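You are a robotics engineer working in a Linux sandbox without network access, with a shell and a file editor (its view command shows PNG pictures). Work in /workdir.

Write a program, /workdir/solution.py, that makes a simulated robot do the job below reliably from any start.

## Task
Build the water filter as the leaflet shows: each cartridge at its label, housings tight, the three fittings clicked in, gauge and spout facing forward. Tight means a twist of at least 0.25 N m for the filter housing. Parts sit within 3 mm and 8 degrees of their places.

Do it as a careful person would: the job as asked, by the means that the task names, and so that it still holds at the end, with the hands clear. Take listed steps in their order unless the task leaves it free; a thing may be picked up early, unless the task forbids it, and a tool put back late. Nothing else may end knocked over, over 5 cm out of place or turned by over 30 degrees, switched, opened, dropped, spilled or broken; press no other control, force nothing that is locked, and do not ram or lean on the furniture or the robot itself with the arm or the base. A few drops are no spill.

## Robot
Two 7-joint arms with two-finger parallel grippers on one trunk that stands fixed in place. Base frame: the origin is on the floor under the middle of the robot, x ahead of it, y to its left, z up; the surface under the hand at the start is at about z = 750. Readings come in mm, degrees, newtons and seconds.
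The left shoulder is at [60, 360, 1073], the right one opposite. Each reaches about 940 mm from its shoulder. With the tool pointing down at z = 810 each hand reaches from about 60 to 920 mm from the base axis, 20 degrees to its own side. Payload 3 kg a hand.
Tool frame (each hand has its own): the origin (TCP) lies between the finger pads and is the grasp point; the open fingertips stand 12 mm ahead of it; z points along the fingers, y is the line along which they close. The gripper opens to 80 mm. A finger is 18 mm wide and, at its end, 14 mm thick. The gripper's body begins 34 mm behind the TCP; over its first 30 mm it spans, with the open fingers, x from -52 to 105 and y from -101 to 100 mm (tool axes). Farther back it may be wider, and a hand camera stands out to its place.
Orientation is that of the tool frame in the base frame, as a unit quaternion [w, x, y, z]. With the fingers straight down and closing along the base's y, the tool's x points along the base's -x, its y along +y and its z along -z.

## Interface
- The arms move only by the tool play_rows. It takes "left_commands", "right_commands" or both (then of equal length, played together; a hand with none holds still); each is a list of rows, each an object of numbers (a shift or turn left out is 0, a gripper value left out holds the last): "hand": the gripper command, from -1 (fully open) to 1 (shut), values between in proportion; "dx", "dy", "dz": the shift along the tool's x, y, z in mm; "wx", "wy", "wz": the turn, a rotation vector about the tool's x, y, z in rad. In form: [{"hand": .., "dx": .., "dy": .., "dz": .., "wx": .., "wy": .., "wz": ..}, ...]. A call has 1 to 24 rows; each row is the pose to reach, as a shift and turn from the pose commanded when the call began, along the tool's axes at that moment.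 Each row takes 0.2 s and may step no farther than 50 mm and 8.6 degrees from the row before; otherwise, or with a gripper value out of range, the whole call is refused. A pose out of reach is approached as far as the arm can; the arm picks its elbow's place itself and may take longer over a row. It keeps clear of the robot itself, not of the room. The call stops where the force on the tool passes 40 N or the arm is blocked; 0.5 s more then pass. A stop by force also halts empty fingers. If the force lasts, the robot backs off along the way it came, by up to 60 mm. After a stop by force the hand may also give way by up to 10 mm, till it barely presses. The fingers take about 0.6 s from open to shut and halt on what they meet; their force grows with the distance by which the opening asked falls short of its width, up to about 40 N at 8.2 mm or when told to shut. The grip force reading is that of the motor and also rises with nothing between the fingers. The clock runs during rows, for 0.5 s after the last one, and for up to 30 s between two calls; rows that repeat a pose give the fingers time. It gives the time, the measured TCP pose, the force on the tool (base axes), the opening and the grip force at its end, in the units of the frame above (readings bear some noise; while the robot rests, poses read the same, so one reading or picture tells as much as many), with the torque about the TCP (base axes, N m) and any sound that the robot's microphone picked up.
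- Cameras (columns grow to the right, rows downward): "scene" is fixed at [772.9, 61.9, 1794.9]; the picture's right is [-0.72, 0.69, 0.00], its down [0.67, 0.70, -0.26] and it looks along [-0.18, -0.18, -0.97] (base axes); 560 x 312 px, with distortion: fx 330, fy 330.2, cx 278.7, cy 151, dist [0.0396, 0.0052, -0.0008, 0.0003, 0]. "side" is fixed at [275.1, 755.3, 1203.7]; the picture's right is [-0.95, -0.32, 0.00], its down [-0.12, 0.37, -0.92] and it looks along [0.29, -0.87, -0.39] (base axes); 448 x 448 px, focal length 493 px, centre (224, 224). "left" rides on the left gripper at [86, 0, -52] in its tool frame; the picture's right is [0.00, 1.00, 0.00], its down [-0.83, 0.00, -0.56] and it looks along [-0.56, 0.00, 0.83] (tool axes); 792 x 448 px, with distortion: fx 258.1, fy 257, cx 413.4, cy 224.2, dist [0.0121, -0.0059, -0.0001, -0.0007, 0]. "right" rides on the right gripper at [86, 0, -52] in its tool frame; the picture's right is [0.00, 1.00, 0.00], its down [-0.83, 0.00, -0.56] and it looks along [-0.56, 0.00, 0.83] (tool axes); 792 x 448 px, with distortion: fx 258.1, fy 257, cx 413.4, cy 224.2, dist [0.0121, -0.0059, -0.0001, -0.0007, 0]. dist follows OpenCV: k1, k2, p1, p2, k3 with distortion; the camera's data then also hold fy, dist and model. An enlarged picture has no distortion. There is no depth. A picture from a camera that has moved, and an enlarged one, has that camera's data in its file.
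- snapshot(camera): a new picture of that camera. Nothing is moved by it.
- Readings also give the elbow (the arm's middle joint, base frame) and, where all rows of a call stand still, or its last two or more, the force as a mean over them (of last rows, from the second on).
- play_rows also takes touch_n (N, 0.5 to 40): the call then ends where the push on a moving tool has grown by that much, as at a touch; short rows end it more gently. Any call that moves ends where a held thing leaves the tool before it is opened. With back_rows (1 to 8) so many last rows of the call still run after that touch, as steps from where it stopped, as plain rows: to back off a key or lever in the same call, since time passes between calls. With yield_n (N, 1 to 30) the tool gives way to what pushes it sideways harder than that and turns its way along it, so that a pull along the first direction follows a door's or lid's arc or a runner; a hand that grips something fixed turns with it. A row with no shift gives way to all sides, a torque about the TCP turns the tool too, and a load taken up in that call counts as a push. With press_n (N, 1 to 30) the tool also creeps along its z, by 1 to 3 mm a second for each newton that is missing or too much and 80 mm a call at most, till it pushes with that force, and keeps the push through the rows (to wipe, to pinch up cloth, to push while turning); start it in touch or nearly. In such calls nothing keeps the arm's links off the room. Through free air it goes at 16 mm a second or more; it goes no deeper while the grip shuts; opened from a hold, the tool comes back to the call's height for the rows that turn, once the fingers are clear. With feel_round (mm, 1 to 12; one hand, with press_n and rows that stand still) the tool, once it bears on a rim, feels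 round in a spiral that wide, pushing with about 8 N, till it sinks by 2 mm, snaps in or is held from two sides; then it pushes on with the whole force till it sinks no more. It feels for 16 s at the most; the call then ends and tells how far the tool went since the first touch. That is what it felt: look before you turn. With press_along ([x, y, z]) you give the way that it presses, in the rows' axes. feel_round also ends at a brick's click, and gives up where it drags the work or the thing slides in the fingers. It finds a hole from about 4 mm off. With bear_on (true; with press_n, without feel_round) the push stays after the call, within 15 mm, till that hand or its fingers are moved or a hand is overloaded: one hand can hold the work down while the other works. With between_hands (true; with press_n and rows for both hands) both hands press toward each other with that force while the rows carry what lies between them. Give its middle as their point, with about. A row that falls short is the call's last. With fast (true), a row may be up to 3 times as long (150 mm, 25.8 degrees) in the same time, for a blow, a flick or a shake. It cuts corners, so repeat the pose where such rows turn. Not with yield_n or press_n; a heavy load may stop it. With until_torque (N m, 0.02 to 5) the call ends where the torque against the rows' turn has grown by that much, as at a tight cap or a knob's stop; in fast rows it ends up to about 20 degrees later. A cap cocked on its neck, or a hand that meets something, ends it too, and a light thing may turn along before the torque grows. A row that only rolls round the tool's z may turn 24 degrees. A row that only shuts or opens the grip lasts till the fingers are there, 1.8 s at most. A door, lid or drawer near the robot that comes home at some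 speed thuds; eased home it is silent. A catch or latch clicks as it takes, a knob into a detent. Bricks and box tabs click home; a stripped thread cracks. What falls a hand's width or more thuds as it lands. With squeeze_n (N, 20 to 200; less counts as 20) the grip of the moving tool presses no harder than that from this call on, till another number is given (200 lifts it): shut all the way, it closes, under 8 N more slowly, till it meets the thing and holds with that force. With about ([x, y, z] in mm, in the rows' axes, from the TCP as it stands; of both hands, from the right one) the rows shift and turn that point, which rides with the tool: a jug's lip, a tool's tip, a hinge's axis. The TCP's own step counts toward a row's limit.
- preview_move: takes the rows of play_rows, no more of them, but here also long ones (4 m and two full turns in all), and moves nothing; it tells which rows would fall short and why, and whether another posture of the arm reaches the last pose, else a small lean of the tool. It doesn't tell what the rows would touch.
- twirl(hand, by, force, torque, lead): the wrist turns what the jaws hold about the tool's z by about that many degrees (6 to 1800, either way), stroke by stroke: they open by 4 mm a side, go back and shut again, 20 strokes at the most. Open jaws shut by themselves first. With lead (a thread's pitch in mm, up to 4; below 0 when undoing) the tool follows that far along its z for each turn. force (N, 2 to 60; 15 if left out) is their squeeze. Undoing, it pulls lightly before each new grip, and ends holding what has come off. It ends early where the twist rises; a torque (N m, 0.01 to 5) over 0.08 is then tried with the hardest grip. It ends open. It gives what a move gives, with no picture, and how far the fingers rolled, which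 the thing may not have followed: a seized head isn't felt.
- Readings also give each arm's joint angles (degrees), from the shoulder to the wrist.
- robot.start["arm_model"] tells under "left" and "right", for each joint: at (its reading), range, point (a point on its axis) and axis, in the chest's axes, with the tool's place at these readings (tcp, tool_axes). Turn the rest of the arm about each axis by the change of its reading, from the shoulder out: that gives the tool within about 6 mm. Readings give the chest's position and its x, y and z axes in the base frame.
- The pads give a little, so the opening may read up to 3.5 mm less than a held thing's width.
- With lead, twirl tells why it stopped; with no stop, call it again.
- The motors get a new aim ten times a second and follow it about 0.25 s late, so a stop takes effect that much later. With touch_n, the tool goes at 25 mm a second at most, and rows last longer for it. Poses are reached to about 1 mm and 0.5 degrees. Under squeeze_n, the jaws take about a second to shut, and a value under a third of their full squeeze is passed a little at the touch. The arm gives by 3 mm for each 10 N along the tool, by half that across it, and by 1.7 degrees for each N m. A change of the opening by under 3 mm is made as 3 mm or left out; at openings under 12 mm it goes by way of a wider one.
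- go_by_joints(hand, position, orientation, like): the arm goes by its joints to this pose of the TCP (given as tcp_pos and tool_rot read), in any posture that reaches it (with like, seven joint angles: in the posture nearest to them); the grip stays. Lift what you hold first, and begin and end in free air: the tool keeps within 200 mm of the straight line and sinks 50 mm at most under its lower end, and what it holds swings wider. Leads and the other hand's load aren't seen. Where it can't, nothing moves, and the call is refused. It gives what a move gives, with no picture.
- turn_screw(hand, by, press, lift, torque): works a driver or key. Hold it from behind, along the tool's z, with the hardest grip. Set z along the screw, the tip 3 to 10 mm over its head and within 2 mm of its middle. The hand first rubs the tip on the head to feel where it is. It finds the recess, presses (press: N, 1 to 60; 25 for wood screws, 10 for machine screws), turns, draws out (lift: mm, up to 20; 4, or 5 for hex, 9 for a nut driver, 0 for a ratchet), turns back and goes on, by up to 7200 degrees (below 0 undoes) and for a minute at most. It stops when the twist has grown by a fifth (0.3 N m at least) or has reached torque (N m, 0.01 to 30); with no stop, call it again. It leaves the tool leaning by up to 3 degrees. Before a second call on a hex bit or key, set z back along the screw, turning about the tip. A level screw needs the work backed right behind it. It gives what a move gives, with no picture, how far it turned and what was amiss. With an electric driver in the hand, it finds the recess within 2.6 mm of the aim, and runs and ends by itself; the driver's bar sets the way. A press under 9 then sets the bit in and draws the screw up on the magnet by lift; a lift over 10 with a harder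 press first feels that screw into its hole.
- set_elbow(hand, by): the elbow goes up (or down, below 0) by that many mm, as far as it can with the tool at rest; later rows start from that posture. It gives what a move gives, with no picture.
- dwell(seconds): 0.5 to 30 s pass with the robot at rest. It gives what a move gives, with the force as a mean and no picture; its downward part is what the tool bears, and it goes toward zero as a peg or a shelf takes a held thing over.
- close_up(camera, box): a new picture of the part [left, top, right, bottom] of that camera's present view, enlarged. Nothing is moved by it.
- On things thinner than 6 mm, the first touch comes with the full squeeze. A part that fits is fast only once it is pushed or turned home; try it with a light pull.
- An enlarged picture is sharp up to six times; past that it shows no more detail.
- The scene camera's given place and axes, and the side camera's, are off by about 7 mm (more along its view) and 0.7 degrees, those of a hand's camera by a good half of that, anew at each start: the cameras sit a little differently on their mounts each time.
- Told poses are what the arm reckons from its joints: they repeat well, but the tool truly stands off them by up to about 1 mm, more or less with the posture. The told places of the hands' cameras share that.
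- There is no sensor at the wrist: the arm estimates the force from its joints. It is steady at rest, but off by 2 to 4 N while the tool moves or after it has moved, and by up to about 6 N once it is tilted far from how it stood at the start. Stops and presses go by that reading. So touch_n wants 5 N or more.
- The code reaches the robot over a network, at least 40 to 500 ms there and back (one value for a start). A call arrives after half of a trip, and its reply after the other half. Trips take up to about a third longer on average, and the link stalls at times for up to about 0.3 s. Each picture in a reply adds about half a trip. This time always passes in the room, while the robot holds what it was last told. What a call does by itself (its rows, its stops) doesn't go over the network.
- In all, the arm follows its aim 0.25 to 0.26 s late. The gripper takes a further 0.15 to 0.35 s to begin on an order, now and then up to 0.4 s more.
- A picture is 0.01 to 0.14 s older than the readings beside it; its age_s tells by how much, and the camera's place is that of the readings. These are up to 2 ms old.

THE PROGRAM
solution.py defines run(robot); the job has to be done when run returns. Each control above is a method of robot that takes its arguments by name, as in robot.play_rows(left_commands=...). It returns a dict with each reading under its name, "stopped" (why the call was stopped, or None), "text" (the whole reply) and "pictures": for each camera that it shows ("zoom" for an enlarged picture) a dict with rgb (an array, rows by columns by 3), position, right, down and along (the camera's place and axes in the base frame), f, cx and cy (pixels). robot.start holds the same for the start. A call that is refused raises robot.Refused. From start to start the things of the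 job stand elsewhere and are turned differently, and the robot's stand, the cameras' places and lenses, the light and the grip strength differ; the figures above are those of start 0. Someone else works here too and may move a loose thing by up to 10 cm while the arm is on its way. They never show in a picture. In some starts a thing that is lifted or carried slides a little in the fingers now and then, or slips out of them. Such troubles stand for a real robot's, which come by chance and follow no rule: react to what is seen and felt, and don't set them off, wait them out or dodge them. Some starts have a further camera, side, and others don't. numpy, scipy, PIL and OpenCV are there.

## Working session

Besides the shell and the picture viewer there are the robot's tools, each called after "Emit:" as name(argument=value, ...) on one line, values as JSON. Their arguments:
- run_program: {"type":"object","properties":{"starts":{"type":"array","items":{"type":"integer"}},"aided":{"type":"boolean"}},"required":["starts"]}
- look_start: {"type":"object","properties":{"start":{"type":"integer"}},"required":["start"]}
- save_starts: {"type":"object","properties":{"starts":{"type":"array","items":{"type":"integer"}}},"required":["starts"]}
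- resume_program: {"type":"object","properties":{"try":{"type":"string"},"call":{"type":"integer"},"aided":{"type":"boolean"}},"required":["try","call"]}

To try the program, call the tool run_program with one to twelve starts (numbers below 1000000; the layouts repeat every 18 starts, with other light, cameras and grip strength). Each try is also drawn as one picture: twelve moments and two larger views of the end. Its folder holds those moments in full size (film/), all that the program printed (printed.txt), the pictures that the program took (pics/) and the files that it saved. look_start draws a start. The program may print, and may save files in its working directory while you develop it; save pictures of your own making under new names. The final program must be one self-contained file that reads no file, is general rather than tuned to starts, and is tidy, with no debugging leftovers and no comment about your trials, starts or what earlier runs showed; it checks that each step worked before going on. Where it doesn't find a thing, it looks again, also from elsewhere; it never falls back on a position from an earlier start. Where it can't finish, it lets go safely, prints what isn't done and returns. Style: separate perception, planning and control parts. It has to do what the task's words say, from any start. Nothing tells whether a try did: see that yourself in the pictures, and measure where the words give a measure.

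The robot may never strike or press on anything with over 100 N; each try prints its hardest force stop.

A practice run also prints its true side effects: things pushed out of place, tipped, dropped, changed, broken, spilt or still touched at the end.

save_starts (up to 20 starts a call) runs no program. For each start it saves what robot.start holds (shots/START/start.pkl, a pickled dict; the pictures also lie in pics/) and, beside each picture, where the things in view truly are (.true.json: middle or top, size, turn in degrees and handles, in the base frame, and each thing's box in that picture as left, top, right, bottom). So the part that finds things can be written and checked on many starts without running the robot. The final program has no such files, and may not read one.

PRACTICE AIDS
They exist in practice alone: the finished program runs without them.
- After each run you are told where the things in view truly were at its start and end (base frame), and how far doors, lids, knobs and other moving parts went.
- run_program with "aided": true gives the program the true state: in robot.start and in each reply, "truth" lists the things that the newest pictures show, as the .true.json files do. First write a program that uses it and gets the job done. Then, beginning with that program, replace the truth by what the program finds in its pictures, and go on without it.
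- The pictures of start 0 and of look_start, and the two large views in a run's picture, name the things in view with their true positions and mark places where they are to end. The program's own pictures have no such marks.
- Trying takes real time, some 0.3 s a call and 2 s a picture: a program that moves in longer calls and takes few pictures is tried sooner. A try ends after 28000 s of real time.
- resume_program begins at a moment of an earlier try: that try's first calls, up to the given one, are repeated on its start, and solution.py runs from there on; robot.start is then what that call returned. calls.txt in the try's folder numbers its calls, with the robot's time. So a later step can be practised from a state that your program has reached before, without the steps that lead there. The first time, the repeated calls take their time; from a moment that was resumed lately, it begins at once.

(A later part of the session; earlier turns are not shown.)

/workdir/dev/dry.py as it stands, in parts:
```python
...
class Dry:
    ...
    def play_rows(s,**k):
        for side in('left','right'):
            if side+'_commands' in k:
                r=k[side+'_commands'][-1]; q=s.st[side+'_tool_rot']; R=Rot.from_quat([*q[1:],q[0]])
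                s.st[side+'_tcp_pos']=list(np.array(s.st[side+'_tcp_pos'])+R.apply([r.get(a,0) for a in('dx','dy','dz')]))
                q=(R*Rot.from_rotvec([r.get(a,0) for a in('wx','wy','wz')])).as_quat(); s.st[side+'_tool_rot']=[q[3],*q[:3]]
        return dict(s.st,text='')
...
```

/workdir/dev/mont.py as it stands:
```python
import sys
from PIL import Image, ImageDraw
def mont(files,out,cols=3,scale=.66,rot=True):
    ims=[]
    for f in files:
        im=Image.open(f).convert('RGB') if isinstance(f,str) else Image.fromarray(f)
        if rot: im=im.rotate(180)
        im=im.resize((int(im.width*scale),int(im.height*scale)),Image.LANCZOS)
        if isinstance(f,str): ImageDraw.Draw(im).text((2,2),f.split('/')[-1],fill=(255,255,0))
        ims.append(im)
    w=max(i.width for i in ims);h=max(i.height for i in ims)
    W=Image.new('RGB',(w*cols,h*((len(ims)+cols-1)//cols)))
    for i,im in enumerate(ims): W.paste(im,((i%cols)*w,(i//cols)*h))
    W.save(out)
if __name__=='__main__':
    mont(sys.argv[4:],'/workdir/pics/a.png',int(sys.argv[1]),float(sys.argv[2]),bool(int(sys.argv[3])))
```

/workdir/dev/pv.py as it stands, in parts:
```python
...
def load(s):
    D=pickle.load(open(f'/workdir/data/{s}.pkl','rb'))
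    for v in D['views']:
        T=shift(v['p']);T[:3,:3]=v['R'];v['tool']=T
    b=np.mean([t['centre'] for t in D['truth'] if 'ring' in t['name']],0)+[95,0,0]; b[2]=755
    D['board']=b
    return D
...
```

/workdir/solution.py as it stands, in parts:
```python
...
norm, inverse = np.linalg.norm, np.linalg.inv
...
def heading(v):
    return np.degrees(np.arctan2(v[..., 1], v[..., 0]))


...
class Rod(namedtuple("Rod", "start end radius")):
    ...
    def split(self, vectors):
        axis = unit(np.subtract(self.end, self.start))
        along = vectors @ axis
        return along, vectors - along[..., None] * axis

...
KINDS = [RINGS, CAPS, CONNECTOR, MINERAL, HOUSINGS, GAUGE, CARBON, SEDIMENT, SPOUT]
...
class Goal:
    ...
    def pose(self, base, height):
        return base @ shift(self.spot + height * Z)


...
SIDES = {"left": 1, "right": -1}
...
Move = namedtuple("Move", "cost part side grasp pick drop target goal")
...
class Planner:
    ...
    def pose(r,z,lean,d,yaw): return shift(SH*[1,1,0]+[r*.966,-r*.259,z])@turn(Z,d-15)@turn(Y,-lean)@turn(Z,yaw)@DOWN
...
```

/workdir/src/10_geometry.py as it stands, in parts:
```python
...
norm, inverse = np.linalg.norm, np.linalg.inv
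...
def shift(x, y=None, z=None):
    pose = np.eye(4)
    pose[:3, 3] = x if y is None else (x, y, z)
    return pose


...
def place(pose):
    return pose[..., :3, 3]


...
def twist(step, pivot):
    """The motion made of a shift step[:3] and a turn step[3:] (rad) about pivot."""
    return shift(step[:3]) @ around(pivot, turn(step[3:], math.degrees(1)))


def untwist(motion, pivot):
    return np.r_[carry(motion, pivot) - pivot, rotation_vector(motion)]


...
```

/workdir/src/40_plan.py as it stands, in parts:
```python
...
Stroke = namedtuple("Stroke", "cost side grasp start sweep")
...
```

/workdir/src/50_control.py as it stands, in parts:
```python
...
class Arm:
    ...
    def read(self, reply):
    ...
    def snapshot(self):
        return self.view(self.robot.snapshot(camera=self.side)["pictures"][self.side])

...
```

View /workdir/start0/pics/000_scene.png

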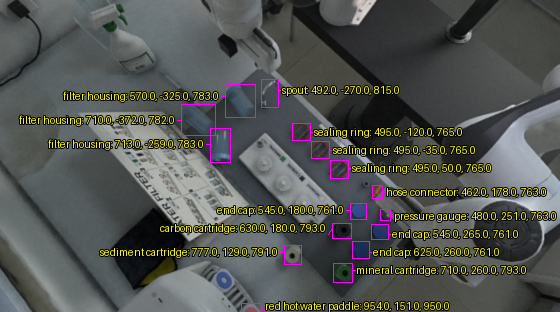

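```bash
cd /workdir && cat > dev/wrap.py <<'EOF'


# ---- DEV WRAPPER ----
import pickle as _pk, io as _io, base64 as _b64, time as _time, traceback as _tb, zlib as _zl
np.set_printoptions(precision=2, suppress=True, linewidth=220)
_L = []; _D = [0]
_KEEP = {k.name: k for k in KINDS}
def _log(*a): _L.append('  ' * _D[0] + ' '.join(str(x) for x in a))
def _p(T):
    return f"[{T[0,3]:.1f} {T[1,3]:.1f} {T[2,3]:.1f} z{np.round(T[:3,2],3).tolist()} yaw{heading(T[:3,0]):.1f}]"
def _s(v):
    if isinstance(v, np.ndarray) and v.shape == (4, 4): return _p(v)
    if isinstance(v, Match): return f"{_p(v.pose)} s{v.score:.2f}"
    if isinstance(v, Part): return f"{v.kind.name}{np.round(v.middle,1).tolist()} z{np.round(v.pose[:3,2],2).tolist()} yaw{heading(v.pose[:3,0]):.0f} s{v.score:.2f}"
    if isinstance(v, Move): return f"Move({_s(v.part)} {v.side} cost{v.cost:.1f} slant{v.grasp.slant} w{v.grasp.width} pick{_p(v.pick)} drop{_p(v.drop)} {'GOAL' if v.goal else 'stop'})"
    if isinstance(v, Stroke): return f"Stroke({v.side} cost{v.cost:.1f} slant{v.grasp and v.grasp.slant} sweep{v.sweep})"
    if isinstance(v, Arm): return v.side
    if isinstance(v, Kind): return v.name
    if isinstance(v, (float, np.floating)): return f"{v:.2f}"
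    if isinstance(v, (bool, np.bool_, int, type(None))): return str(v)
    if isinstance(v, tuple) and len(v) == 2: return '(' + ', '.join(map(_s, v)) + ')'
    if isinstance(v, list) and v and isinstance(v[0], Part): return ''.join('\n' + '  ' * _D[0] + '      ' + _s(x) for x in v)
    return type(v).__name__
class _Rec:
    def __init__(s, robot):
        s.robot, s.start, s.Refused, s.n, s.t, s.tape, s.truth, s.pics = robot, robot.start, robot.Refused, 0, 0, [], {}, 0
    def __getattr__(s, name):
        def call(**k):
            try: r = getattr(s.robot, name)(**k)
            except s.Refused as e:
                _log(f"#{s.n}+ {name} REFUSED {e}"); s.tape.append((name, k, str(e))); raise
            s.n += 1; s.t = r.get('t', s.t)
            keep = {a: b for a, b in r.items() if a != 'pictures'}
            keep['text'] = keep['text'].split('truth')[0][:1500]
            keep['pictures'] = {c: dict(p, rgb=cv2.imencode('.png', p['rgb'])[1]) for c, p in (r.get('pictures') or {}).items()}
            s.tape.append((name, k, keep))
            if r.get('truth') and r.get('pictures'): s.truth = r['truth']
            side = 'left' if 'left_commands' in k else 'right' if 'right_commands' in k else None
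            if name == 'play_rows':
                rows = k[side + '_commands']; o = {a: b for a, b in k.items() if 'commands' not in a}
                last = ' '.join(f"{a}{b:.2f}" for a, b in rows[-1].items() if abs(b) > .004 or a == 'hand')
                heard = [x for x in r['text'].split('\n') if 'heard' in x or 'reach' in x or 'felt' in x or 'feel' in x]
                _log(f"#{s.n} t{s.t:.0f} {side[0]} {len(rows)}r {last} {o or ''} -> {r[side+'_tcp_pos']} F{r[side+'_ft_force']} T{r[side+'_ft_torque']} w{r[side+'_grip_width']}", ('STOP ' + r['stopped'][:40]) if r['stopped'] else '', *[h[:200] for h in heard])
            elif r.get('pictures'):
                s.pics += 1; _log(f"#{s.n} {name} pic{s.pics} {k}")
            else: _log(f"#{s.n} {name} {keep['text'][:200]!r}")
            return r
        return call
def _true(part):
    name = {'cap': 'end cap'}.get(part.kind.name, part.kind.name)
    c = [t for t in _R.truth if name in t['name'] and 'centre' in t]
    if not c: return ''
    t = min(c, key=lambda t: norm(part.middle - t['centre']))
    return f" | true {t['centre']} err {part.middle - t['centre']}"
def _trace(owner, name):
    f = getattr(owner, name) if owner else globals()[name]
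    def g(*a, **k):
        args = a[1:] if owner else a
        _log(f"{name}({', '.join(_s(x) for x in args if not isinstance(x, (list, View, Shape, Bench, Relief)))})"); _D[0] += 1; t0 = _time.process_time()
        try: r = f(*a, **k)
        finally: _D[0] -= 1
        dt = _time.process_time() - t0
        if r is not None or dt > 2: _log(f"  = {_s(r)}" + (_true(r) if isinstance(r, Part) else '') + (f" cpu{dt:.0f}" if dt > 2 else ''))
        return r
    if owner: setattr(owner, name, g)
    else: globals()[name] = g
class _P(_pk.Pickler):
    def persistent_id(s, o): return o.name if isinstance(o, Kind) else None
class _U(_pk.Unpickler):
    def persistent_load(s, i): return _KEEP[i]
def _plain(v):
    if isinstance(v, (Part, Goal, Bench)): return ('@', type(v).__name__, id(v), {a: _plain(b) for a, b in vars(v).items()})
    if isinstance(v, (list, tuple)): return type(v)(map(_plain, v)) if type(v) in (list, tuple) else None
    if isinstance(v, dict): return {a: _plain(b) for a, b in v.items()}
    return v
def _unplain(v, memo):
    if isinstance(v, tuple) and v and isinstance(v[0], str) and v[0] == '@':
        if v[2] not in memo: memo[v[2]] = globals()[v[1]](**{a: _unplain(b, memo) for a, b in v[3].items()})
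        return memo[v[2]]
    if isinstance(v, (list, tuple)): return type(v)(_unplain(x, memo) for x in v)
    if isinstance(v, dict): return {a: _unplain(b, memo) for a, b in v.items()}
    return v
_STATES = {}
def _dump(job):
    st = dict(job={a: _plain(b) for a, b in vars(job).items() if a not in ('robot', 'arms', 'planner', 'load')},
              mounts={s: a.mount_error for s, a in job.arms.items()}, shunned=list(job.planner.shunned))
    f = _io.BytesIO(); _P(f).dump(st); _STATES[_R.n] = f.getvalue()
for _o, _names in ((Job, _JOB_TRACE), (None, _FN_TRACE), (Planner, ['screw_stroke']), (Arm, ['push_home', 'feel_round'])):
    for _n in _names:
        if hasattr(_o, _n) or _n in globals(): _trace(_o, _n)
_choose, _carry, _prepare, _run = Job.choose_move, Job.carry_out, Job.prepare, run
def _choose2(job, *a):
    _dump(job); _log(f"STATE {_R.n}")
    if _STOP and _STOP(job): raise KeyboardInterrupt
    return _choose(job, *a)
def _carry2(job, move):
    n, t = _R.n, _R.t
    try: return _carry(job, move)
    finally:
        if _VERBOSE: print(f"#{n} t{t:.0f} {move.part.kind.name} {move.side[0]} sl{move.grasp.slant} c{move.cost:.1f} {'goal' if move.goal else 'stop'} -> {len(job.built)}")
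def _prepare2(job):
    if not _RESUME: return _prepare(job)
    st = _U(_io.BytesIO(_zl.decompress(_b64.b64decode(_RESUME)))).load()
    vars(job).update(_unplain(st['job'], {})); job.planner.shunned = st['shunned']
    for s, m in st['mounts'].items(): job.arms[s].mount_error = m
Job.choose_move, Job.carry_out, Job.prepare = _choose2, _carry2, _prepare2
_print = print
def print(*a):
    _log('PRINT', *a); _print(*a)
def run(robot):
    global _R
    _R = _Rec(robot)
    if _RESUME:
        st = _pk.loads(_zl.decompress(_b64.b64decode(_START)))
        _R.start = dict(robot.start); _R.start['arm_model'] = st['arm_model']
        _R.start.update(robot.play_rows(left_commands=[{'dz': 0}])); _R.n = _N0 + 1
        _R.start['pictures'] = {s: robot.snapshot(camera=s)['pictures'][s] for s in SIDES}; _R.n += 2
    try: _run(_R)
    except KeyboardInterrupt: print('dev stop')
    except Exception: print(_tb.format_exc()[-1500:])
    finally:
        _print(f"calls {_R.n} pics {_R.pics} t {_R.t:.0f} cpu {_time.process_time():.0f}")
        open('log.txt', 'w').write('\n'.join(_L))
        _pk.dump(dict(start=dict(_R.start), tape=_R.tape, states=_STATES, resume=_RESUME, n0=_N0), open('tape.pkl', 'wb'))
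EOF
cat > dev/build.py <<'EOF'
"""build.py [final] [resume=RUN:CALL] [stop=EXPR] [quiet] [extra=FILE]"""
import sys,glob,pickle,zlib,base64
o=dict((a.split('=',1)+[''])[:2] for a in sys.argv[1:])
src=''.join(open(f).read() for f in sorted(glob.glob('/workdir/src/*.py')))
if 'final' not in o:
    res=st=None;n0=0
    if 'resume' in o:
        r,n=o['resume'].split(':');n0=int(n);T=pickle.load(open(glob.glob(f'/workdir/runs/{r}*/tape.pkl')[0],'rb'))
        enc=lambda b:base64.b64encode(zlib.compress(b)).decode()
        res=enc(T['states'][n0]);st=enc(pickle.dumps({'arm_model':T['start']['arm_model']}))
    src+=f"\n_RESUME={res!r}\n_START={st!r}\n_N0={n0}\n_VERBOSE={'quiet' not in o}\n_STOP={'lambda job: '+o['stop'] if 'stop' in o else None}\n"
    if 'extra' in o: src+=open(o['extra']).read()
    src+="_JOB_TRACE='find_bench calibrate overview take_stock survey sight_base choose_move in_reach aim pick_up sight_target set_down let_go carry_out press_ring tighten is_home make_safe park inspect put_back seat reseat fasten click_in rescue'.split()\n"
    src+="_FN_TRACE='find_board find_base refit_board calibrate find_parts look_closely locate look_at_held look_at_seated'.split()\n"
    src+=open('/workdir/dev/wrap.py').read()
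compile(src,'solution.py','exec')
open(o.get('out','/workdir/solution.py'),'w').write(src)
EOF
python dev/build.py "stop=len(job.built)>=4" && python -c "
import runpy; runpy.run_path('/workdir/solution.py')" && python -m pyflakes --version; python -c "
import pickle
s=pickle.load(open('/workdir/shots/1/start.pkl','rb')); print(s.keys()); print(s['text'][:1200])"
```

```text
dict_keys(['stopped', 'text', 't', 'left_tcp_pos', 'left_tool_rot', 'left_ft_force', 'left_ft_torque', 'left_grip_width', 'left_grasp_force', 'left_joint angles', 'left_elbow', 'right_tcp_pos', 'right_tool_rot', 'right_ft_force', 'right_ft_torque', 'right_grip_width', 'right_grasp_force', 'right_joint angles', 'right_elbow', 'chest position', 'chest axes', 'pictures', 'arm_model'])
t: 0.0
left_tcp_pos: [558.9, 149.8, 1070.5]
left_tool_rot: [0.0, 0.0, 1.0, 0.0]
left_ft_force: [0.0, 0.0, 0.0]
left_ft_torque: [0.0, 0.0, 0.0]
left_grip_width: 80.0
left_grasp_force: 0.1
left_joint angles: [17.9, -1.0, 4.9, 119.8, 0.1, 61.2, 22.8]
left_elbow: [131.0, 330.0, 1389.9]
right_tcp_pos: [530.2, -317.2, 1075.7]
right_tool_rot: [0.0, 0.0, 1.0, 0.0]
right_ft_force: [0.0, 0.0, 0.0]
right_ft_torque: [0.0, 0.0, 0.0]
right_grip_width: 80.0
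right_grasp_force: 0.0
right_joint angles: [0.9, -13.1, 4.1, 132.5, 1.1, 60.5, 4.4]
right_elbow: [68.9, -353.9, 1399.0]
chest position: [-0.0, 0.1, 1072.9]
chest axes: [[1.0, 0.0, 0.0], [0.0, 1.0, 0.0], [0.0, 0.0, 1.0]]
python3.13: No module named pyflakes
```

Emit:
run_program(starts=[1], aided=true)

```text
start 1: the program ran to its end; ended at 276 s after 226 calls; force stops 1, the hardest at 40 N; side effects: none; picture: runs/019_start1/film.png
truly, at the start (base frame, mm): sealing ring middle [495.0, 0.0, 765.0], turned -90.0 degrees; sediment cartridge middle [840.0, 94.0, 788.0], turned -134.0 degrees; end cap middle [640.0, 207.0, 761.0], turned 28.0 degrees; sealing ring middle [495.0, -85.0, 765.0], turned -90.0 degrees; carbon cartridge middle [630.0, 130.0, 793.0], turned -90.0 degrees; end cap middle [530.0, 201.0, 761.0], turned 41.0 degrees; sealing ring middle [495.0, -170.0, 765.0], turned -90.0 degrees; mineral cartridge middle [726.0, 221.0, 793.0], turned 45.0 degrees; end cap middle [545.0, 130.0, 761.0], turned -90.0 degrees; filter housing middle [700.0, -300.0, 802.0], turned -90.0 degrees; filter housing middle [700.0, -385.0, 802.0], turned -90.0 degrees; filter housing middle [620.0, -342.0, 802.0], turned -90.0 degrees; hose connector middle [442.0, 109.0, 763.0], turned -84.0 degrees; pressure gauge middle [455.0, 192.0, 763.0], turned -96.0 degrees; spout middle [493.0, -320.0, 815.0], turned -90.0 degrees; filter base middle [641.0, -85.0, 783.0], turned -90.0 degrees
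truly, at the end (base frame, mm): sealing ring middle [657.0, 1.0, 783.0], turned 60.0 degrees; sediment cartridge middle [657.0, 0.0, 833.0], turned -164.0 degrees; end cap middle [640.0, 207.0, 761.0], turned 28.0 degrees; sealing ring middle [657.0, -85.0, 783.0], turned 137.0 degrees; carbon cartridge middle [630.0, 130.0, 793.0], turned -90.0 degrees; end cap middle [530.0, 201.0, 761.0], turned 41.0 degrees; sealing ring middle [656.0, -170.0, 783.0], turned 109.0 degrees; mineral cartridge middle [726.0, 221.0, 793.0], turned 45.0 degrees; end cap middle [545.0, 130.0, 761.0], turned -90.0 degrees; filter housing middle [700.0, -300.0, 802.0], turned -90.0 degrees; filter housing middle [700.0, -385.0, 802.0], turned -90.0 degrees; filter housing middle [620.0, -342.0, 802.0], turned -90.0 degrees; hose connector middle [442.0, 109.0, 763.0], turned -84.0 degrees; pressure gauge middle [455.0, 192.0, 763.0], turned -96.0 degrees; spout middle [493.0, -320.0, 815.0], turned -90.0 degrees; filter base middle [642.0, -85.0, 783.0], turned -90.0 degrees
truly, parts that move: red hot water paddle turns from 0 (shut) to 20 (open) degrees: -0 at the start, -0 to -0 on the way, -0 at the end; spray bottle trigger turns from 0 (shut) to 20 (open) degrees: -0 at the start, -0 to -0 on the way, -0 at the end
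#36 t53 ring l sl0 c0.6 goal -> 1
#89 t126 ring r sl0 c0.7 goal -> 2
#132 t181 ring r sl0 c0.8 goal -> 3
#189 t228 sediment l sl15 c2.5 goal -> 4
dev stop
calls 226 pics 37 t 276 cpu 37
```

```bash
cd /workdir && cut -c1-210 runs/019_start1/log.txt | sed -n '1,185p'
```

```text
find_bench()
  #1 snapshot pic1 {'camera': 'left'}
  #2 snapshot pic2 {'camera': 'right'}
  find_board()
    refit_board([592.0 -90.0 755.0 z[0.0, 0.0, 1.0] yaw0.0])
      = [591.4 -87.7 755.0 z[0.0, 0.0, 1.0] yaw0.2] s0.62
    = [591.4 -87.7 755.0 z[0.0, 0.0, 1.0] yaw0.2] s0.62
  find_base([591.4 -87.7 755.0 z[0.0, 0.0, 1.0] yaw0.2])
    = [652.6 -87.0 781.0 z[0.0, 0.0, 1.0] yaw-0.3] s0.53 cpu4
  = None cpu5
calibrate(left)
  park(right)
    #3 t8 r 3r dx100.20 dy-62.80 dz-4.30  -> [431.1, -379.9, 1080.0] F[0.3, 1.6, 0.8] T[-0.26, 0.08, -0.16] w80.0 
  #4 t11 l 13r dx-8.03 dy-176.33 dz119.50 wz1.61  -> [566.8, -26.6, 951.6] F[0.5, -0.6, 1.8] T[0.15, 0.17, 0.09] w80.0 
  #5 close_up pic3 {'camera': 'left', 'box': [256, 31, 788, 332]}
  park(right)
  #6 t14 l 11r dx0.07 dy0.13 dz0.60 wy-0.00 wz-1.40  -> [566.8, -26.7, 950.5] F[0.1, -0.5, 1.8] T[0.13, 0.08, 0.04] w80.0 
  #7 close_up pic4 {'camera': 'left', 'box': [201, 143, 529, 329]}
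  park(right)
  #8 t17 l 11r dx-0.09 dy0.19 dz-0.50 wx-0.01 wz-1.39  -> [567.2, -26.2, 950.7] F[-0.1, -0.8, -0.1] T[0.14, 0.14, 0.06] w80.0 
  #9 close_up pic5 {'camera': 'left', 'box': [0, 0, 508, 287]}
  park(right)
  #10 t21 l 17r dx-38.62 dy63.47 dz-0.15 wx0.35 wy-0.28 wz1.77  -> [523.0, 33.8, 951.7] F[1.1, -0.4, 0.8] T[-0.09, 0.14, 0.08] w80.0 
  #11 close_up pic6 {'camera': 'left', 'box': [269, 126, 535, 277]}
  park(right)
  #12 t24 l 11r dx-150.53 dy-61.94 dz40.60 wx-0.05 wy0.62 wz-0.80  -> [613.3, -105.7, 970.5] F[0.3, 0.5, 0.1] T[-0.03, 0.22, -0.04] w80.0 
  #13 close_up pic7 {'camera': 'left', 'box': [271, 140, 593, 322]}
  calibrate([652.6 -87.0 781.0 z[0.0, 0.0, 1.0] yaw-0.3])
    = ([-5.9 -0.3 4.5 z[0.001, 0.001, 1.0] yaw-0.3], [658.2 -85.3 781.1 z[-0.001, 0.0, 1.0] yaw0.1] s0.67)
overview(left)
  park(right)
  #14 t27 l 4r dx113.87 dy36.59 dz-9.62 wx-0.02 wy-0.27 wz0.17  -> [501.2, -88.5, 1008.5] F[1.2, -0.9, -0.9] T[0.05, 0.17, 0.0] w80.0 
  #15 snapshot pic8 {'camera': 'left'}
  park(right)
  #16 t29 l 6r dx-0.73 dy260.43 dz-2.54 wx-0.00  -> [499.7, 172.0, 1011.1] F[0.2, -2.0, 0.0] T[0.17, 0.06, -0.04] w80.0 
  #17 snapshot pic9 {'camera': 'left'}
  park(right)
  #18 t30 l 4r dx-140.60 dy-30.35 dz1.16  -> [641.4, 142.4, 1010.4] F[-0.2, -0.2, 0.3] T[-0.01, 0.11, 0.14] w80.0 
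  #19 snapshot pic10 {'camera': 'left'}
  = list
calibrate(right)
  park(left)
    #20 t33 l 8r dx210.59 dy238.72 dz-68.23  -> [429.3, 379.1, 1078.0] F[-0.1, -0.8, -0.7] T[0.09, 0.02, -0.02] w80.0 
  #21 t36 r 10r dx-141.23 dy234.41 dz128.90 wz1.18  -> [572.3, -144.3, 951.2] F[1.4, 0.9, 1.1] T[-0.13, -0.04, 0.06] w80.0 
  #22 close_up pic11 {'camera': 'right', 'box': [283, 0, 792, 288]}
  park(left)
  #23 t40 r 11r dx-1.12 dy-0.42 dz0.11 wx-0.00 wz-1.40  -> [571.5, -146.3, 951.7] F[0.0, 1.4, 0.4] T[-0.08, 0.0, 0.06] w80.0 
  #24 close_up pic12 {'camera': 'right', 'box': [301, 145, 626, 329]}
  park(left)
  #25 t43 r 11r dx-0.98 dy0.61 dz0.60 wz-1.40  -> [572.5, -145.7, 950.9] F[0.9, 0.7, 0.4] T[-0.13, 0.18, -0.13] w80.0 
  #26 close_up pic13 {'camera': 'right', 'box': [41, 32, 570, 331]}
  park(left)
  #27 t46 r 11r dx57.98 dy46.53 dz-0.51 wx0.19 wy-0.35 wz0.99  -> [528.1, -205.9, 951.4] F[0.5, 2.2, -0.3] T[-0.21, -0.11, 0.12] w80.0 
  #28 close_up pic14 {'camera': 'right', 'box': [295, 129, 558, 277]}
  park(left)
  #29 t49 r 11r dx-150.33 dy63.55 dz40.02 wx0.05 wy0.62 wz0.79  -> [617.7, -65.4, 970.0] F[1.4, 0.7, 0.4] T[-0.08, -0.06, -0.13] w80.0 
  #30 close_up pic15 {'camera': 'right', 'box': [234, 143, 554, 324]}
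  calibrate([658.2 -85.3 781.1 z[0.0, 0.0, 1.0] yaw0.1])
    = ([0.8 3.8 4.4 z[0.006, -0.004, 1.0] yaw0.4], [656.7 -86.2 781.5 z[0.0, 0.001, 1.0] yaw-0.2] s0.65)
overview(right)
  park(left)
  #31 t52 r 7r dx73.49 dy-298.30 dz-20.06 wx0.02 wy-0.27 wz-0.17  -> [502.3, -347.5, 1009.5] F[0.8, 1.6, 0.1] T[-0.14, 0.1, -0.15] w80.0 
  #32 snapshot pic16 {'camera': 'right'}
  park(left)
  #33 t53 r 4r dx-140.01 dy19.99 dz0.74 wx0.01 wy0.01  -> [642.6, -327.3, 1009.2] F[0.5, 0.9, 1.0] T[-0.03, -0.06, -0.08] w80.0 
  #34 snapshot pic17 {'camera': 'right'}
  = list
take_stock()
  refit_board([591.4 -87.7 755.0 z[0.0, 0.0, 1.0] yaw0.2])
    = [591.5 -85.5 755.0 z[0.0, 0.0, 1.0] yaw0.0] s0.72
  find_base([591.4 -87.7 755.0 z[0.0, 0.0, 1.0] yaw0.2])
    = [657.3 -85.2 781.0 z[0.0, 0.0, 1.0] yaw0.0] s0.77 cpu8
  find_parts(ring)
    = 
        ring[496.1, -0.4, 766.1] z[-0.0, -0.0, 1.0] yaw1 s0.78
        ring[495.6, -85.4, 767.3] z[-0.01, 0.0, 1.0] yaw5 s0.78
        ring[495.8, -170.4, 765.7] z[0.01, -0.0, 1.0] yaw1 s0.74
  find_parts(cap)
    = 
        cap[545.8, 129.6, 762.1] z[0.01, 0.01, 1.0] yaw-0 s0.89
        cap[530.6, 200.6, 762.1] z[0.0, 0.01, 1.0] yaw0 s0.86
        cap[640.6, 206.9, 761.8] z[0.01, 0.01, 1.0] yaw-0 s0.86
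  find_parts(connector)
    = 
        connector[442.7, 108.6, 764.4] z[-0.96, -0.27, -0.03] yaw16 s0.76
  find_parts(mineral)
    = 
        mineral[727.0, 221.2, 793.0] z[-0.02, -0.01, 1.0] yaw-0 s0.77
  find_parts(housing)
    = 
        housing[699.3, -300.6, 803.5] z[-0.02, -0.02, 1.0] yaw-0 s0.60
        housing[619.4, -342.8, 803.8] z[-0.0, -0.01, 1.0] yaw-0 s0.52
        housing[700.5, -386.4, 802.3] z[-0.01, -0.0, 1.0] yaw-0 s0.46 cpu4
  find_parts(gauge)
    = 
        gauge[455.3, 190.7, 764.5] z[-1.0, 0.1, 0.01] yaw-18 s0.65 cpu3
  find_parts(carbon)
    = 
        carbon[630.9, 130.0, 793.8] z[-0.03, -0.0, 1.0] yaw0 s0.72
  find_parts(sediment)
    = 
        sediment[839.7, 94.6, 788.0] z[-0.0, -0.01, 1.0] yaw-0 s0.60
  find_parts(spout)
    = 
        spout[493.9, -320.6, 814.7] z[-0.02, -0.0, 1.0] yaw1 s0.69
        spout[437.1, 175.6, 814.5] z[0.02, 0.03, 1.0] yaw-6 s0.40
  = None cpu21
STATE 34
choose_move()
  in_reach(Move(ring[496.1, -0.4, 766.1] z[-0.0, -0.0, 1.0] yaw1 s0.78 left cost0.6 slant0 w4.5 pick[512.8 19.9 776.9 z[0.002, 0.002, -1.0] yaw140.5] drop[670.2 21.5 807.7 z[-0.0, 0.0, -1.0] yaw149.8] GOAL))
    #35 preview_move 'every row is in reach'
    #36 preview_move 'every row is in reach'
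    = True
  = Move(ring[496.1, -0.4, 766.1] z[-0.0, -0.0, 1.0] yaw1 s0.78 left cost0.6 slant0 w4.5 pick[512.8 19.9 776.9 z[0.002, 0.002, -1.0] yaw140.5] drop[670.2 21.5 807.7 z[-0.0, 0.0, -1.0] yaw149.8] GOAL)
carry_out(Move(ring[496.1, -0.4, 766.1] z[-0.0, -0.0, 1.0] yaw1 s0.78 left cost0.6 slant0 w4.5 pick[512.8 19.9 776.9 z[0.002, 0.002, -1.0] yaw140.5] drop[670.2 21.5 807.7 z[-0.0, 0.0, -1.0] yaw149.8] GOAL))
  aim(left, Move(ring[496.1, -0.4, 766.1] z[-0.0, -0.0, 1.0] yaw1 s0.78 left cost0.6 slant0 w4.5 pick[512.8 19.9 776.9 z[0.002, 0.002, -1.0] yaw140.5] drop[670.2 21.5 807.7 z[-0.0, 0.0, -1.0] yaw149.8] GOAL))
    #37 t77 l 1r hand0.60  -> [429.7, 379.7, 1078.9] F[1.1, -1.3, -0.1] T[0.08, 0.19, 0.1] w16.4 
    park(right)
      #38 t78 r 6r dx212.99 dy-52.56 dz-69.74  -> [430.2, -380.5, 1079.5] F[0.2, 0.4, 0.1] T[0.22, 0.05, -0.01] w80.0 
    #39 t81 l 10r dx-84.76 dy-359.32 dz222.18 wz0.68  -> [514.2, 19.7, 857.0] F[0.1, -0.7, 0.0] T[0.05, 0.05, 0.1] w16.4 
    #40 close_up pic18 {'camera': 'left', 'box': [243, 127, 490, 266]}
    look_closely(ring[496.1, -0.4, 766.1] z[-0.0, -0.0, 1.0] yaw1 s0.78)
      = ring[496.1, -1.0, 765.1] z[-0.0, 0.0, 1.0] yaw1 s0.92 | true [495.0, 0.0, 765.0] err [ 1.08 -1.    0.13]
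    = [512.8 19.3 775.8 z[0.002, -0.004, -1.0] yaw140.5]
  pick_up(left, Move(ring[496.1, -1.0, 765.1] z[-0.0, 0.0, 1.0] yaw1 s0.78 left cost0.6 slant0 w4.5 pick[512.8 19.9 776.9 z[0.002, 0.002, -1.0] yaw140.5] drop[670.2 21.5 807.7 z[-0.0, 0.0, -1.0] yaw149.8] GOAL)
    #41 t82 l 1r dx0.96 dy-1.13 dz0.01 wy-0.01  -> [513.1, 20.0, 856.8] F[-0.5, 0.3, -0.1] T[0.01, -0.07, 0.1] w16.4 
    #42 t84 l 4r dx0.18 dy-0.76 dz46.01  -> [512.9, 19.0, 811.5] F[1.0, -0.7, 0.5] T[0.08, 0.06, 0.1] w16.4 
    #43 t84 l 1r dx0.41 dy0.24 dz0.71 wx-0.01 wz-0.01  -> [512.0, 19.6, 810.4] F[0.5, 0.0, 1.1] T[0.02, 0.08, 0.14] w16.4 
    #44 t85 l 1r dx-0.68 dy0.34 dz-0.39 wz0.01  -> [513.1, 18.9, 811.4] F[0.3, -0.1, 0.3] T[-0.03, 0.09, 0.12] w16.4 
    #45 t86 l 1r dx0.62 dy0.19 dz0.61 wz0.01  -> [512.2, 20.4, 809.9] F[0.5, -0.4, 0.1] T[0.05, 0.06, 0.12] w16.4 
    #46 t87 l 1r dx-1.03 dy-0.40 dz-0.88 wx-0.01 wz-0.01  -> [513.2, 18.8, 811.0] F[0.2, -0.2, 0.1] T[0.09, 0.09, 0.13] w16.4 
    #47 t88 l 3r dx0.80 dy0.18 dz10.21 wz-0.00 {'touch_n': 8} -> [512.7, 19.5, 800.7] F[0.0, 0.0, 0.9] T[0.09, 0.07, -0.06] w16.4 
    #48 t90 l 6r dx-0.12 dy-0.14 dz27.41 wx0.00 wz0.01 {'touch_n': 8} -> [512.5, 19.4, 775.2] F[-1.2, 0.7, 5.2] T[0.0, 0.23, 0.11] w16.4 
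    #49 t91 l 1r dx-0.25 dy0.13 dz-0.70 wx-0.01  -> [512.5, 19.3, 775.3] F[-0.4, -0.2, 2.7] T[0.02, 0.18, 0.12] w16.4 
    #50 t92 l 1r dx-0.18 dy0.21 dz-0.60  -> [512.5, 19.3, 775.3] F[-0.3, 0.3, 3.3] T[-0.03, 0.19, 0.12] w16.4 
    #51 t92 l 1r dx-0.19 dy0.21 dz-0.60 wy0.01  -> [514.0, 19.6, 775.3] F[-0.1, -0.1, 0.9] T[-0.04, 0.2, 0.1] w16.4 
    #52 t93 l 1r dx0.78 dy-0.98 dz-0.60  -> [512.5, 19.3, 776.4] F[0.2, -0.5, -0.4] T[-0.01, 0.11, 0.1] w16.4 
    #53 t94 l 1r hand1.00  -> [512.5, 19.1, 776.4] F[0.0, -0.6, -0.4] T[-0.01, 0.09, 0.11] w4.8 
    #54 t96 l 3r dx-0.01 dy0.09 dz-20.00  -> [512.4, 19.0, 796.0] F[0.6, -1.1, -0.6] T[0.1, 0.15, 0.08] w4.8 
  set_down(left, Move(ring[496.1, -1.0, 765.1] z[-0.0, 0.0, 1.0] yaw1 s0.78 left cost0.6 slant0 w4.5 pick[512.8 19.9 776.9 z[0.002, 0.002, -1.0] yaw140.5] drop[670.2 21.5 807.7 z[-0.0, 0.0, -1.0] yaw149.8] GOAL
    sight_target(left, Move(ring[496.1, -1.0, 765.1] z[-0.0, 0.0, 1.0] yaw1 s0.78 left cost0.6 slant0 w4.5 pick[512.8 19.9 776.9 z[0.002, 0.002, -1.0] yaw140.5] drop[670.2 21.5 807.7 z[-0.0, 0.0, -1.0] yaw149.8
      park(right)
      #55 t97 l 3r dx-0.03 dy0.22 dz-48.87  -> [512.0, 19.3, 844.7] F[0.7, -0.5, -0.9] T[0.09, 0.15, -0.02] w4.8 
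      #56 t101 l 20r dx-62.48 dy45.44 dz-0.04 wy-0.01 wz2.54  -> [589.5, 15.4, 845.3] F[-0.5, -0.1, -0.4] T[0.01, 0.11, 0.08] w4.8 
      #57 t104 l 10r dx34.24 dy-0.46 dz0.44 wy-0.01 wz1.15  -> [623.4, 12.7, 844.5] F[0.3, -0.8, -0.6] T[-0.03, 0.2, 0.11] w4.8 
      #58 close_up pic19 {'camera': 'left', 'box': [178, 211, 491, 388]}
      look_at_held(ring, [0.0 -26.3 11.2 z[0.003, 0.006, -1.0] yaw140.3])
        = [0.2 -26.6 8.0 z[0.006, 0.041, -0.999] yaw140.4] s0.91
      sight_base(left, ndarray)
        #59 close_up pic20 {'camera': 'left', 'box': [0, 0, 792, 448]}
        locate([656.7 -86.2 781.5 z[0.0, 0.0, 1.0] yaw-0.2], ndarray, 0.50)
          = [657.8 -85.5 781.5 z[-0.0, 0.0, 1.0] yaw-0.3] s0.65
        = View
      = [658.3 -0.5 797.0 z[-0.0, 0.0, 1.0] yaw149.7]
    #60 t106 l 1r dx24.12 dy-2.05 dz0.03 wx-0.03 wy0.00  -> [633.4, -8.6, 844.8] F[1.1, 0.2, -0.6] T[-0.03, 0.18, 0.08] w4.8 
    #61 t107 l 2r dx0.60 dy-0.49 dz16.28 wx-0.01  -> [633.4, -10.3, 828.8] F[1.0, -0.5, 0.0] T[0.07, 0.2, 0.04] w4.8 
    #62 t108 l 1r dx-0.91 dy-0.51 dz0.25  -> [634.1, -9.1, 827.8] F[0.3, 0.1, 0.1] T[0.01, 0.11, -0.02] w4.8 
    #63 t108 l 1r dx-0.02 dy0.60 dz-0.69 wx0.01  -> [633.3, -9.5, 828.7] F[0.4, 0.8, -0.8] T[-0.06, 0.08, 0.06] w4.8 
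    #64 t109 l 1r dx-0.13 dy-0.32 dz0.17 wx-0.01  -> [633.4, -8.8, 828.8] F[-0.2, 0.8, -0.3] T[-0.07, 0.04, 0.06] w4.8 
    #65 t110 l 1r dx0.50 dz0.29 wy-0.00  -> [633.2, -9.3, 828.8] F[0.0, 1.0, -0.4] T[-0.1, 0.09, 0.1] w4.8 
    #66 t112 l 6r dx-0.17 dy-1.47 dz26.75 {'touch_n': 8} -> [634.2, -9.1, 807.8] F[0.9, -0.7, 1.7] T[0.07, 0.15, 0.02] w4.8 STOP stopped in row 6 (left hand): the force 
  let_go(left)
    #67 t113 l 3r dy2.00  -> [631.7, -10.3, 808.1] F[0.8, -0.2, 1.2] T[0.02, 0.26, 0.05] w11.6 
    #68 t114 l 3r dz-25.00  -> [632.8, -9.4, 832.9] F[-0.2, -0.5, 0.3] T[0.04, 0.17, -0.08] w11.6 
    = ring[659.0, -0.3, 798.9] z[-0.0, -0.0, 1.0] yaw150 s1.00 | true [647.0, 21.0, 836.0] err [ 12.01 -21.29 -37.14]
  press_ring(left, Goal)
    #69 t115 l 1r dy0.04 dz-1.09  -> [632.5, -9.9, 833.9] F[-0.4, -0.6, 0.4] T[0.02, 0.15, -0.04] w11.6 
    #70 t116 l 1r dx-0.06 dy-27.47 dz-1.09  -> [658.3, -0.4, 833.9] F[0.2, -1.1, 0.2] T[0.11, 0.12, 0.08] w11.6 
    #71 t118 l 1r hand-0.23  -> [658.5, -0.3, 834.2] F[0.2, -0.4, -0.4] T[0.01, 0.1, 0.03] w48.8 
    #72 t119 l 2r dx0.06 dy-0.52 dz18.21  -> [658.5, -0.5, 815.2] F[0.9, 0.3, 0.8] T[-0.14, 0.12, 0.09] w48.8 
    #73 t120 l 1r dx-0.09 dy0.18 dz-0.78  -> [658.7, -0.1, 816.4] F[0.9, 0.4, 0.3] T[-0.15, 0.17, 0.05] w48.8 
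    #74 t120 l 1r dx0.20 dy0.46 dz0.43  -> [658.2, -0.7, 816.0] F[1.3, -0.7, -0.3] T[-0.03, 0.18, 0.07] w48.8 
    #75 t121 l 1r dx-0.18 dy-0.20 dz0.00  -> [658.2, -0.5, 816.0] F[1.2, -0.7, -0.4] T[-0.07, 0.19, 0.07] w48.8 
    #76 t123 l 5r dx0.01 dy-0.85 dz20.99 {'touch_n': 8} -> [658.6, -1.0, 799.0] F[1.3, 0.3, 1.0] T[-0.13, 0.13, 0.04] w48.8 STOP stopped in row 5 (left hand): the force 
    #77 t124 l 3r dx-0.39 dy1.47 dz-34.96  -> [657.8, 0.3, 833.7] F[1.3, 1.7, -2.0] T[-0.19, 0.23, 0.12] w48.8 
  is_home(left, Goal, ring[659.0, -0.3, 798.9] z[-0.0, -0.0, 1.0] yaw150 s1.00)
    park(right)
    #78 t125 l 1r dx0.06 dy0.46 dz-10.81  -> [657.4, 0.2, 844.3] F[0.9, -0.2, -1.4] T[0.01, 0.13, 0.06] w48.8 
    #79 t126 l 1r dx0.18 dy0.63 dz-24.39  -> [657.8, 0.0, 868.8] F[-0.3, -0.7, -0.4] T[0.03, 0.03, 0.05] w48.8 
    sight_base(left, ndarray)
      #80 close_up pic21 {'camera': 'left', 'box': [118, 0, 792, 381]}
      locate([657.8 -85.5 781.5 z[-0.0, 0.0, 1.0] yaw-0.3], ndarray, 0.50)
        = [657.9 -85.6 781.6 z[-0.0, 0.0, 1.0] yaw-0.3] s0.70
      = View
    #81 close_up pic22 {'camera': 'left', 'box': [293, 137, 525, 268]}
```

```bash
cd /workdir && cat > dev/e1.py <<'EOF'
from pv import *
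T=pickle.load(open(glob.glob(f'/workdir/runs/{sys.argv[1]}*/tape.pkl')[0],'rb'))
def pose(r,s):
    P=shift(np.array(r[s+'_tcp_pos']));P[:3,:3]=Rotation.from_quat(np.roll(r[s+'_tool_rot'],-1)).as_matrix();return P
cmd={s:pose(T['start'],s) for s in SIDES}
for n,(name,k,r) in enumerate(T['tape'],1):
    if name!='play_rows': continue
    s='left' if 'left_commands' in k else 'right'
    row=k[s+'_commands'][-1]; v=np.array([row.get(a,0) for a in ROW_FIELDS],float)
    cmd[s]=cmd[s]@twist(v,0*Z); m=pose(r,s)
    e=untwist(m@inverse(cmd[s]),place(cmd[s]))
    if int(sys.argv[2])<=n<=int(sys.argv[3]): print(n,s[0],len(k[s+'_commands']),f"{norm(v[:3]):6.1f} {np.degrees(norm(v[3:])):5.1f}",e[:3],np.degrees(e[3:]),r['stopped'] or '')
    if r['stopped']: cmd[s]=m
EOF
cd dev && python e1.py 019 1 135 | cut -c1-200; grep -n "STOP" ../runs/019_start1/log.txt | cut -c1-250
```

```text
3 r 3  118.3   0.0 [1.1 0.1 0. ] [0. 0. 0.] 
4 l 13  213.2  92.3 [-0.13 -0.07  0.6 ] [ 0.24  0.08 -0.27] 
6 l 11    0.6  80.3 [-0.26 -0.24  0.1 ] [-0.1   0.11  0.11] 
8 l 11    0.5  79.6 [ 0.01  0.09 -0.2 ] [-0.    0.18  0.  ] 
10 l 17   74.3 104.6 [-0.25  0.17  0.63] [ 0.04 -0.24 -0.35] 
12 l 11  167.8  58.2 [-0.36  0.7   0.41] [ 0.15  0.11 -0.2 ] 
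14 l 4  120.0  18.1 [-0.4   0.55 -0.82] [-0.08 -0.12 -0.08] 
16 l 6  260.4   0.3 [-0.68  0.61 -0.09] [-0.2  -0.12  0.04] 
18 l 4  143.8   0.2 [0.26 0.61 0.7 ] [ 0.03 -0.    0.04] 
20 l 8  325.6   0.3 [-0.61 -0.49 -1.17] [-0.08 -0.23 -0.07] 
21 r 10  302.5  67.9 [1.07 1.29 0.1 ] [-0.19  0.13  0.03] 
23 r 11    1.2  80.0 [0.24 0.49 0.71] [-0.18  0.01 -0.05] 
25 r 11    1.3  80.1 [0.42 0.28 0.51] [ 0.07 -0.06  0.24] 
27 r 11   74.3  60.9 [ 0.3  -0.2   0.69] [ 0.03 -0.44  0.04] 
29 r 11  168.0  57.7 [-0.39 -0.16  0.34] [-0.06  0.15  0.08] 
31 r 7  307.9  18.5 [0.03 0.26 0.43] [ 0.29 -0.31 -0.14] 
33 r 4  141.4   0.6 [0.37 0.13 0.49] [ 0.06 -0.08 -0.25] 
37 l 1    0.0   0.0 [-0.21  0.11 -0.27] [ 0.03 -0.12 -0.3 ] 
38 r 6  230.2   0.3 [ 0.24  0.49 -0.37] [-0.06 -0.31 -0.13] 
39 l 10  430.9  39.1 [-0.21 -0.37 -0.19] [ 0.13  0.28 -0.11] 
41 l 1    1.5   0.6 [ 0.15  0.2  -0.39] [0.22 0.04 0.09] 
42 l 4   46.0   0.3 [ 0.28 -0.06  0.32] [-0.05  0.18 -0.22] 
43 l 1    0.8   0.4 [-0.46  0.1  -0.07] [0.08 0.06 0.08] 
44 l 1    0.8   0.4 [-0.09 -0.43  0.54] [ 0.2  -0.07  0.39] 
45 l 1    0.9   0.4 [-0.64  0.53 -0.34] [-0.06  0.07  0.07] 
46 l 1    1.4   0.4 [-0.17 -0.1  -0.13] [ 0.06 -0.06 -0.2 ] 
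47 l 3   10.2   0.3 [-0.2  -0.02 -0.22] [ 0.34 -0.11  0.11] 
48 l 6   27.4   0.4 [-0.42  0.19  1.69] [-0.    0.17  0.3 ] 
49 l 1    0.8   0.5 [-0.69  0.15  1.09] [0.1  0.3  0.13] 
50 l 1    0.7   0.2 [-0.97  0.1   0.49] [-0.22 -0.03 -0.03] 
51 l 1    0.7   0.5 [ 0.25  0.36 -0.11] [-0.23  0.14 -0.2 ] 
52 l 1    1.4   0.2 [-0.02  0.32  0.39] [0.15 0.04 0.11] 
53 l 1    0.0   0.0 [-0.02  0.12  0.39] [0.15 0.04 0.11] 
54 l 3   20.0   0.0 [-0.11 -0.04 -0.01] [0.15 0.04 0.11] 
55 l 3   48.9   0.0 [-0.47  0.14 -0.18] [0.3  0.11 0.11] 
56 l 20   77.3 145.3 [-0.11  0.59  0.08] [-0.02 -0.    0.35] 
57 l 10   34.2  65.6 [-0.38  0.18 -0.29] [0.04 0.01 0.18] 
60 l 1   24.2   2.0 [-0.46  0.88 -0.  ] [ 0.2  -0.25  0.09] 
61 l 2   16.3   0.3 [-0.55 -0.09  0.28] [-0.02 -0.25 -0.  ] 
62 l 1    1.1   0.2 [-0.    0.09 -0.44] [-0.07  0.2  -0.  ] 
63 l 1    0.9   0.4 [-0.26 -0.14 -0.25] [ 0.25 -0.03 -0.1 ] 
64 l 1    0.4   0.4 [-0.41  0.34  0.03] [-0.06  0.04 -0.1 ] 
65 l 1    0.6   0.3 [-0.77  0.31  0.32] [-0.28  0.04 -0.09] 
66 l 6   26.8   0.2 [-0.15  0.35  6.1 ] [-0.05 -0.12 -0.19] stopped in row 6 (left hand): the force on the tool changed by as much as was asked; the commanded pose now lies on the row's line, as far a
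67 l 3    2.0   0.0 [-0.62 -0.52  0.23] [-0.  0.  0.] 
68 l 3   25.0   0.0 [-0.35 -0.01  0.04] [-0.  0.  0.] 
69 l 1    1.1   0.0 [-0.65 -0.51 -0.04] [-0.  0.  0.] 
70 l 1   27.5   0.0 [-0.67 -0.46 -0.13] [-0.03  0.16  0.09] 
71 l 1    0.0   0.0 [-0.47 -0.36  0.17] [0.04 0.26 0.09] 
72 l 2   18.2   0.3 [-0.38 -0.39 -0.62] [-0.12  0.23  0.25] 
73 l 1    0.8   0.2 [ 0.   -0.03 -0.21] [-0.25  0.04  0.35] 
74 l 1    0.7   0.2 [-0.12 -0.27 -0.2 ] [0.   0.   0.35] 
75 l 1    0.3   0.3 [-0.25 -0.31 -0.19] [ 0.25 -0.04  0.18] 
76 l 5   21.0   0.3 [ 0.04 -0.76  3.83] [0.06 0.1  0.03] stopped in row 5 (left hand): the force on the tool changed by as much as was asked; the commanded pose now lies on the row's line, as far alon
77 l 3   35.0   0.3 [-0.52  0.76 -0.29] [-0.22  0.29 -0.06] 
78 l 1   10.8   0.0 [-0.87  0.7  -0.51] [-0.22  0.29 -0.06] 
79 l 1   24.4   0.0 [-0.74  0.49 -0.41] [-0.12  0.22 -0.16] 
90 r 1    0.0   0.0 [0.14 0.09 0.23] [-0.17  0.03 -0.25] 
91 l 20  288.7 147.2 [-0.64  0.61 -0.31] [-0.04 -0.04  0.04] 
92 l 15  202.0 102.8 [-1.52  0.09  0.13] [-0.15  0.07  0.27] 
93 r 9  334.6  35.5 [ 1.22 -0.35 -0.5 ] [-0.05 -0.01 -0.07] 
94 r 4   48.1   0.2 [ 0.62  0.15 -0.2 ] [-0.04 -0.1   0.11] 
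96 r 1    1.0   0.6 [ 0.98 -0.57 -0.  ] [-0.16  0.   -0.19] 
97 r 4   47.9   0.3 [ 0.73 -0.52  0.21] [-0.1  -0.08 -0.01] 
98 r 1    0.4   0.2 [ 1.18 -0.74  0.22] [ 0.06 -0.14  0.16] 
99 r 1    0.5   0.2 [ 1.04 -0.55  0.14] [-0.2   0.04 -0.24] 
100 r 1    0.3   0.5 [ 0.79 -0.47  0.15] [-0.03 -0.01 -0.07] 
101 r 3   10.0   0.2 [ 1.15 -0.39 -0.23] [ 0.14 -0.06  0.11] 
102 r 6   27.1   0.2 [ 0.9  -0.74  2.08] [ 0.13  0.07 -0.18] 
103 r 1    0.9   0.3 [ 0.83 -0.26  1.28] [ 0.08  0.31 -0.48] 
104 r 1    0.9   0.4 [0.96 0.42 0.58] [-0.19  0.12 -0.19] 
105 r 1    1.0   0.4 [ 1.48 -0.49 -0.32] [-0.34 -0.04 -0.38] 
106 r 1    1.4   0.3 [ 0.91 -0.5  -0.42] [-0.03 -0.16 -0.21] 
107 r 1    0.0   0.0 [ 0.91 -0.3  -0.22] [-0.07 -0.05 -0.21] 
108 r 3   20.0   0.0 [ 0.99 -0.68 -0.02] [-0.07 -0.05 -0.21] 
109 r 3   48.4   0.0 [ 1.15 -0.82 -0.33] [-0.1   0.06 -0.2 ] 
110 r 19  117.4 135.7 [ 1.48 -1.   -0.05] [-0.16 -0.13 -0.1 ] 
113 r 1   25.3   2.3 [ 0.69 -0.8  -0.32] [-0.04 -0.04 -0.14] 
114 r 2   13.5   0.2 [ 1.57 -0.6   0.14] [ 0.08  0.06 -0.17] 
115 r 1    1.0   0.2 [ 1.04 -0.89 -0.31] [ 0.2   0.16 -0.21] 
116 r 1    0.8   0.2 [ 1.81 -0.59  0.24] [-0.42  0.07 -0.24] 
117 r 1    1.0   0.6 [ 0.98 -0.79 -0.2 ] [-0.3   0.16 -0.27] 
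118 r 1    1.0   0.2 [ 1.65 -0.48 -0.86] [-0.18  0.26 -0.31] 
119 r 6   25.9   0.2 [ 2.   -1.15  2.  ] [-0.16  0.12 -0.43] 
120 r 3    2.0   0.0 [ 0.88 -0.65  2.08] [-0.17 -0.04 -0.51] 
121 r 3   25.0   0.0 [ 1.29 -0.83 -0.21] [-0.16  0.12 -0.43] 
122 r 1    3.3   0.0 [ 0.9  -0.72 -0.48] [-0.16  0.12 -0.43] 
123 r 1   28.1   0.0 [ 1.19 -1.35 -0.49] [-0.14  0.28 -0.43] 
124 r 1    0.0   0.0 [ 1.09 -1.25 -0.39] [-0.14  0.28 -0.43] 
125 r 2   18.1   0.2 [ 1.23 -1.41 -0.26] [-0.13  0.44 -0.43] 
126 r 5   21.1   0.2 [ 1.5  -0.68  2.78] [-0.42 -0.1  -0.44] 
127 r 3   36.0   0.6 [ 0.46 -1.14 -0.08] [-0.02 -0.22  0.13] 
128 r 1   35.0   0.0 [ 1.33 -1.03  0.02] [-0.14  0.28 -0.18] 
133 r 1    0.0   0.0 [ 1.23 -1.13  0.22] [ 0.02  0.27 -0.18] 
134 r 17  179.7 119.6 [ 0.59 -1.    0.1 ] [-0.15 -0.02 -0.18] 
161:    #66 t112 l 6r dx-0.17 dy-1.47 dz26.75 {'touch_n': 8} -> [634.2, -9.1, 807.8] F[0.9, -0.7, 1.7] T[0.07, 0.15, 0.02] w4.8 STOP stopped in row 6 (left hand): the force 
174:    #76 t123 l 5r dx0.01 dy-0.85 dz20.99 {'touch_n': 8} -> [658.6, -1.0, 799.0] F[1.3, 0.3, 1.0] T[-0.13, 0.13, 0.04] w48.8 STOP stopped in row 5 (left hand): the force 
303:    #142 t196 r 6r dx0.68 dy-0.31 dz27.66 wx-0.00 wy-0.01 {'touch_n': 8} -> [486.7, -146.1, 775.9] F[1.2, 1.0, 0.7] T[-0.02, 0.05, -0.04] w15.6 STOP stopped in row 6 (right hand): the force
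328:    #157 t215 r 6r dx0.36 dy-0.27 dz26.92 wy-0.00 {'touch_n': 8} -> [673.9, -190.3, 808.0] F[0.6, 0.4, 2.7] T[0.02, 0.06, 0.31] w4.4 STOP stopped in row 6 (right hand): the force
340:    #166 t225 r 5r dx0.38 dy-0.37 dz21.24 {'touch_n': 8} -> [656.0, -170.9, 798.5] F[1.1, 1.0, 2.3] T[-0.27, -0.02, -0.03] w48.8 STOP stopped in row 5 (right hand): the force
442:    #220 t272 l 6r dx9.50 dy-0.03 dz24.05 wx-0.01 {'touch_n': 8} -> [653.3, 4.8, 858.5] F[3.0, -1.6, 1.2] T[-0.09, 0.06, 0.16] w38.8 STOP stopped in row 6 (left hand): the force 
```

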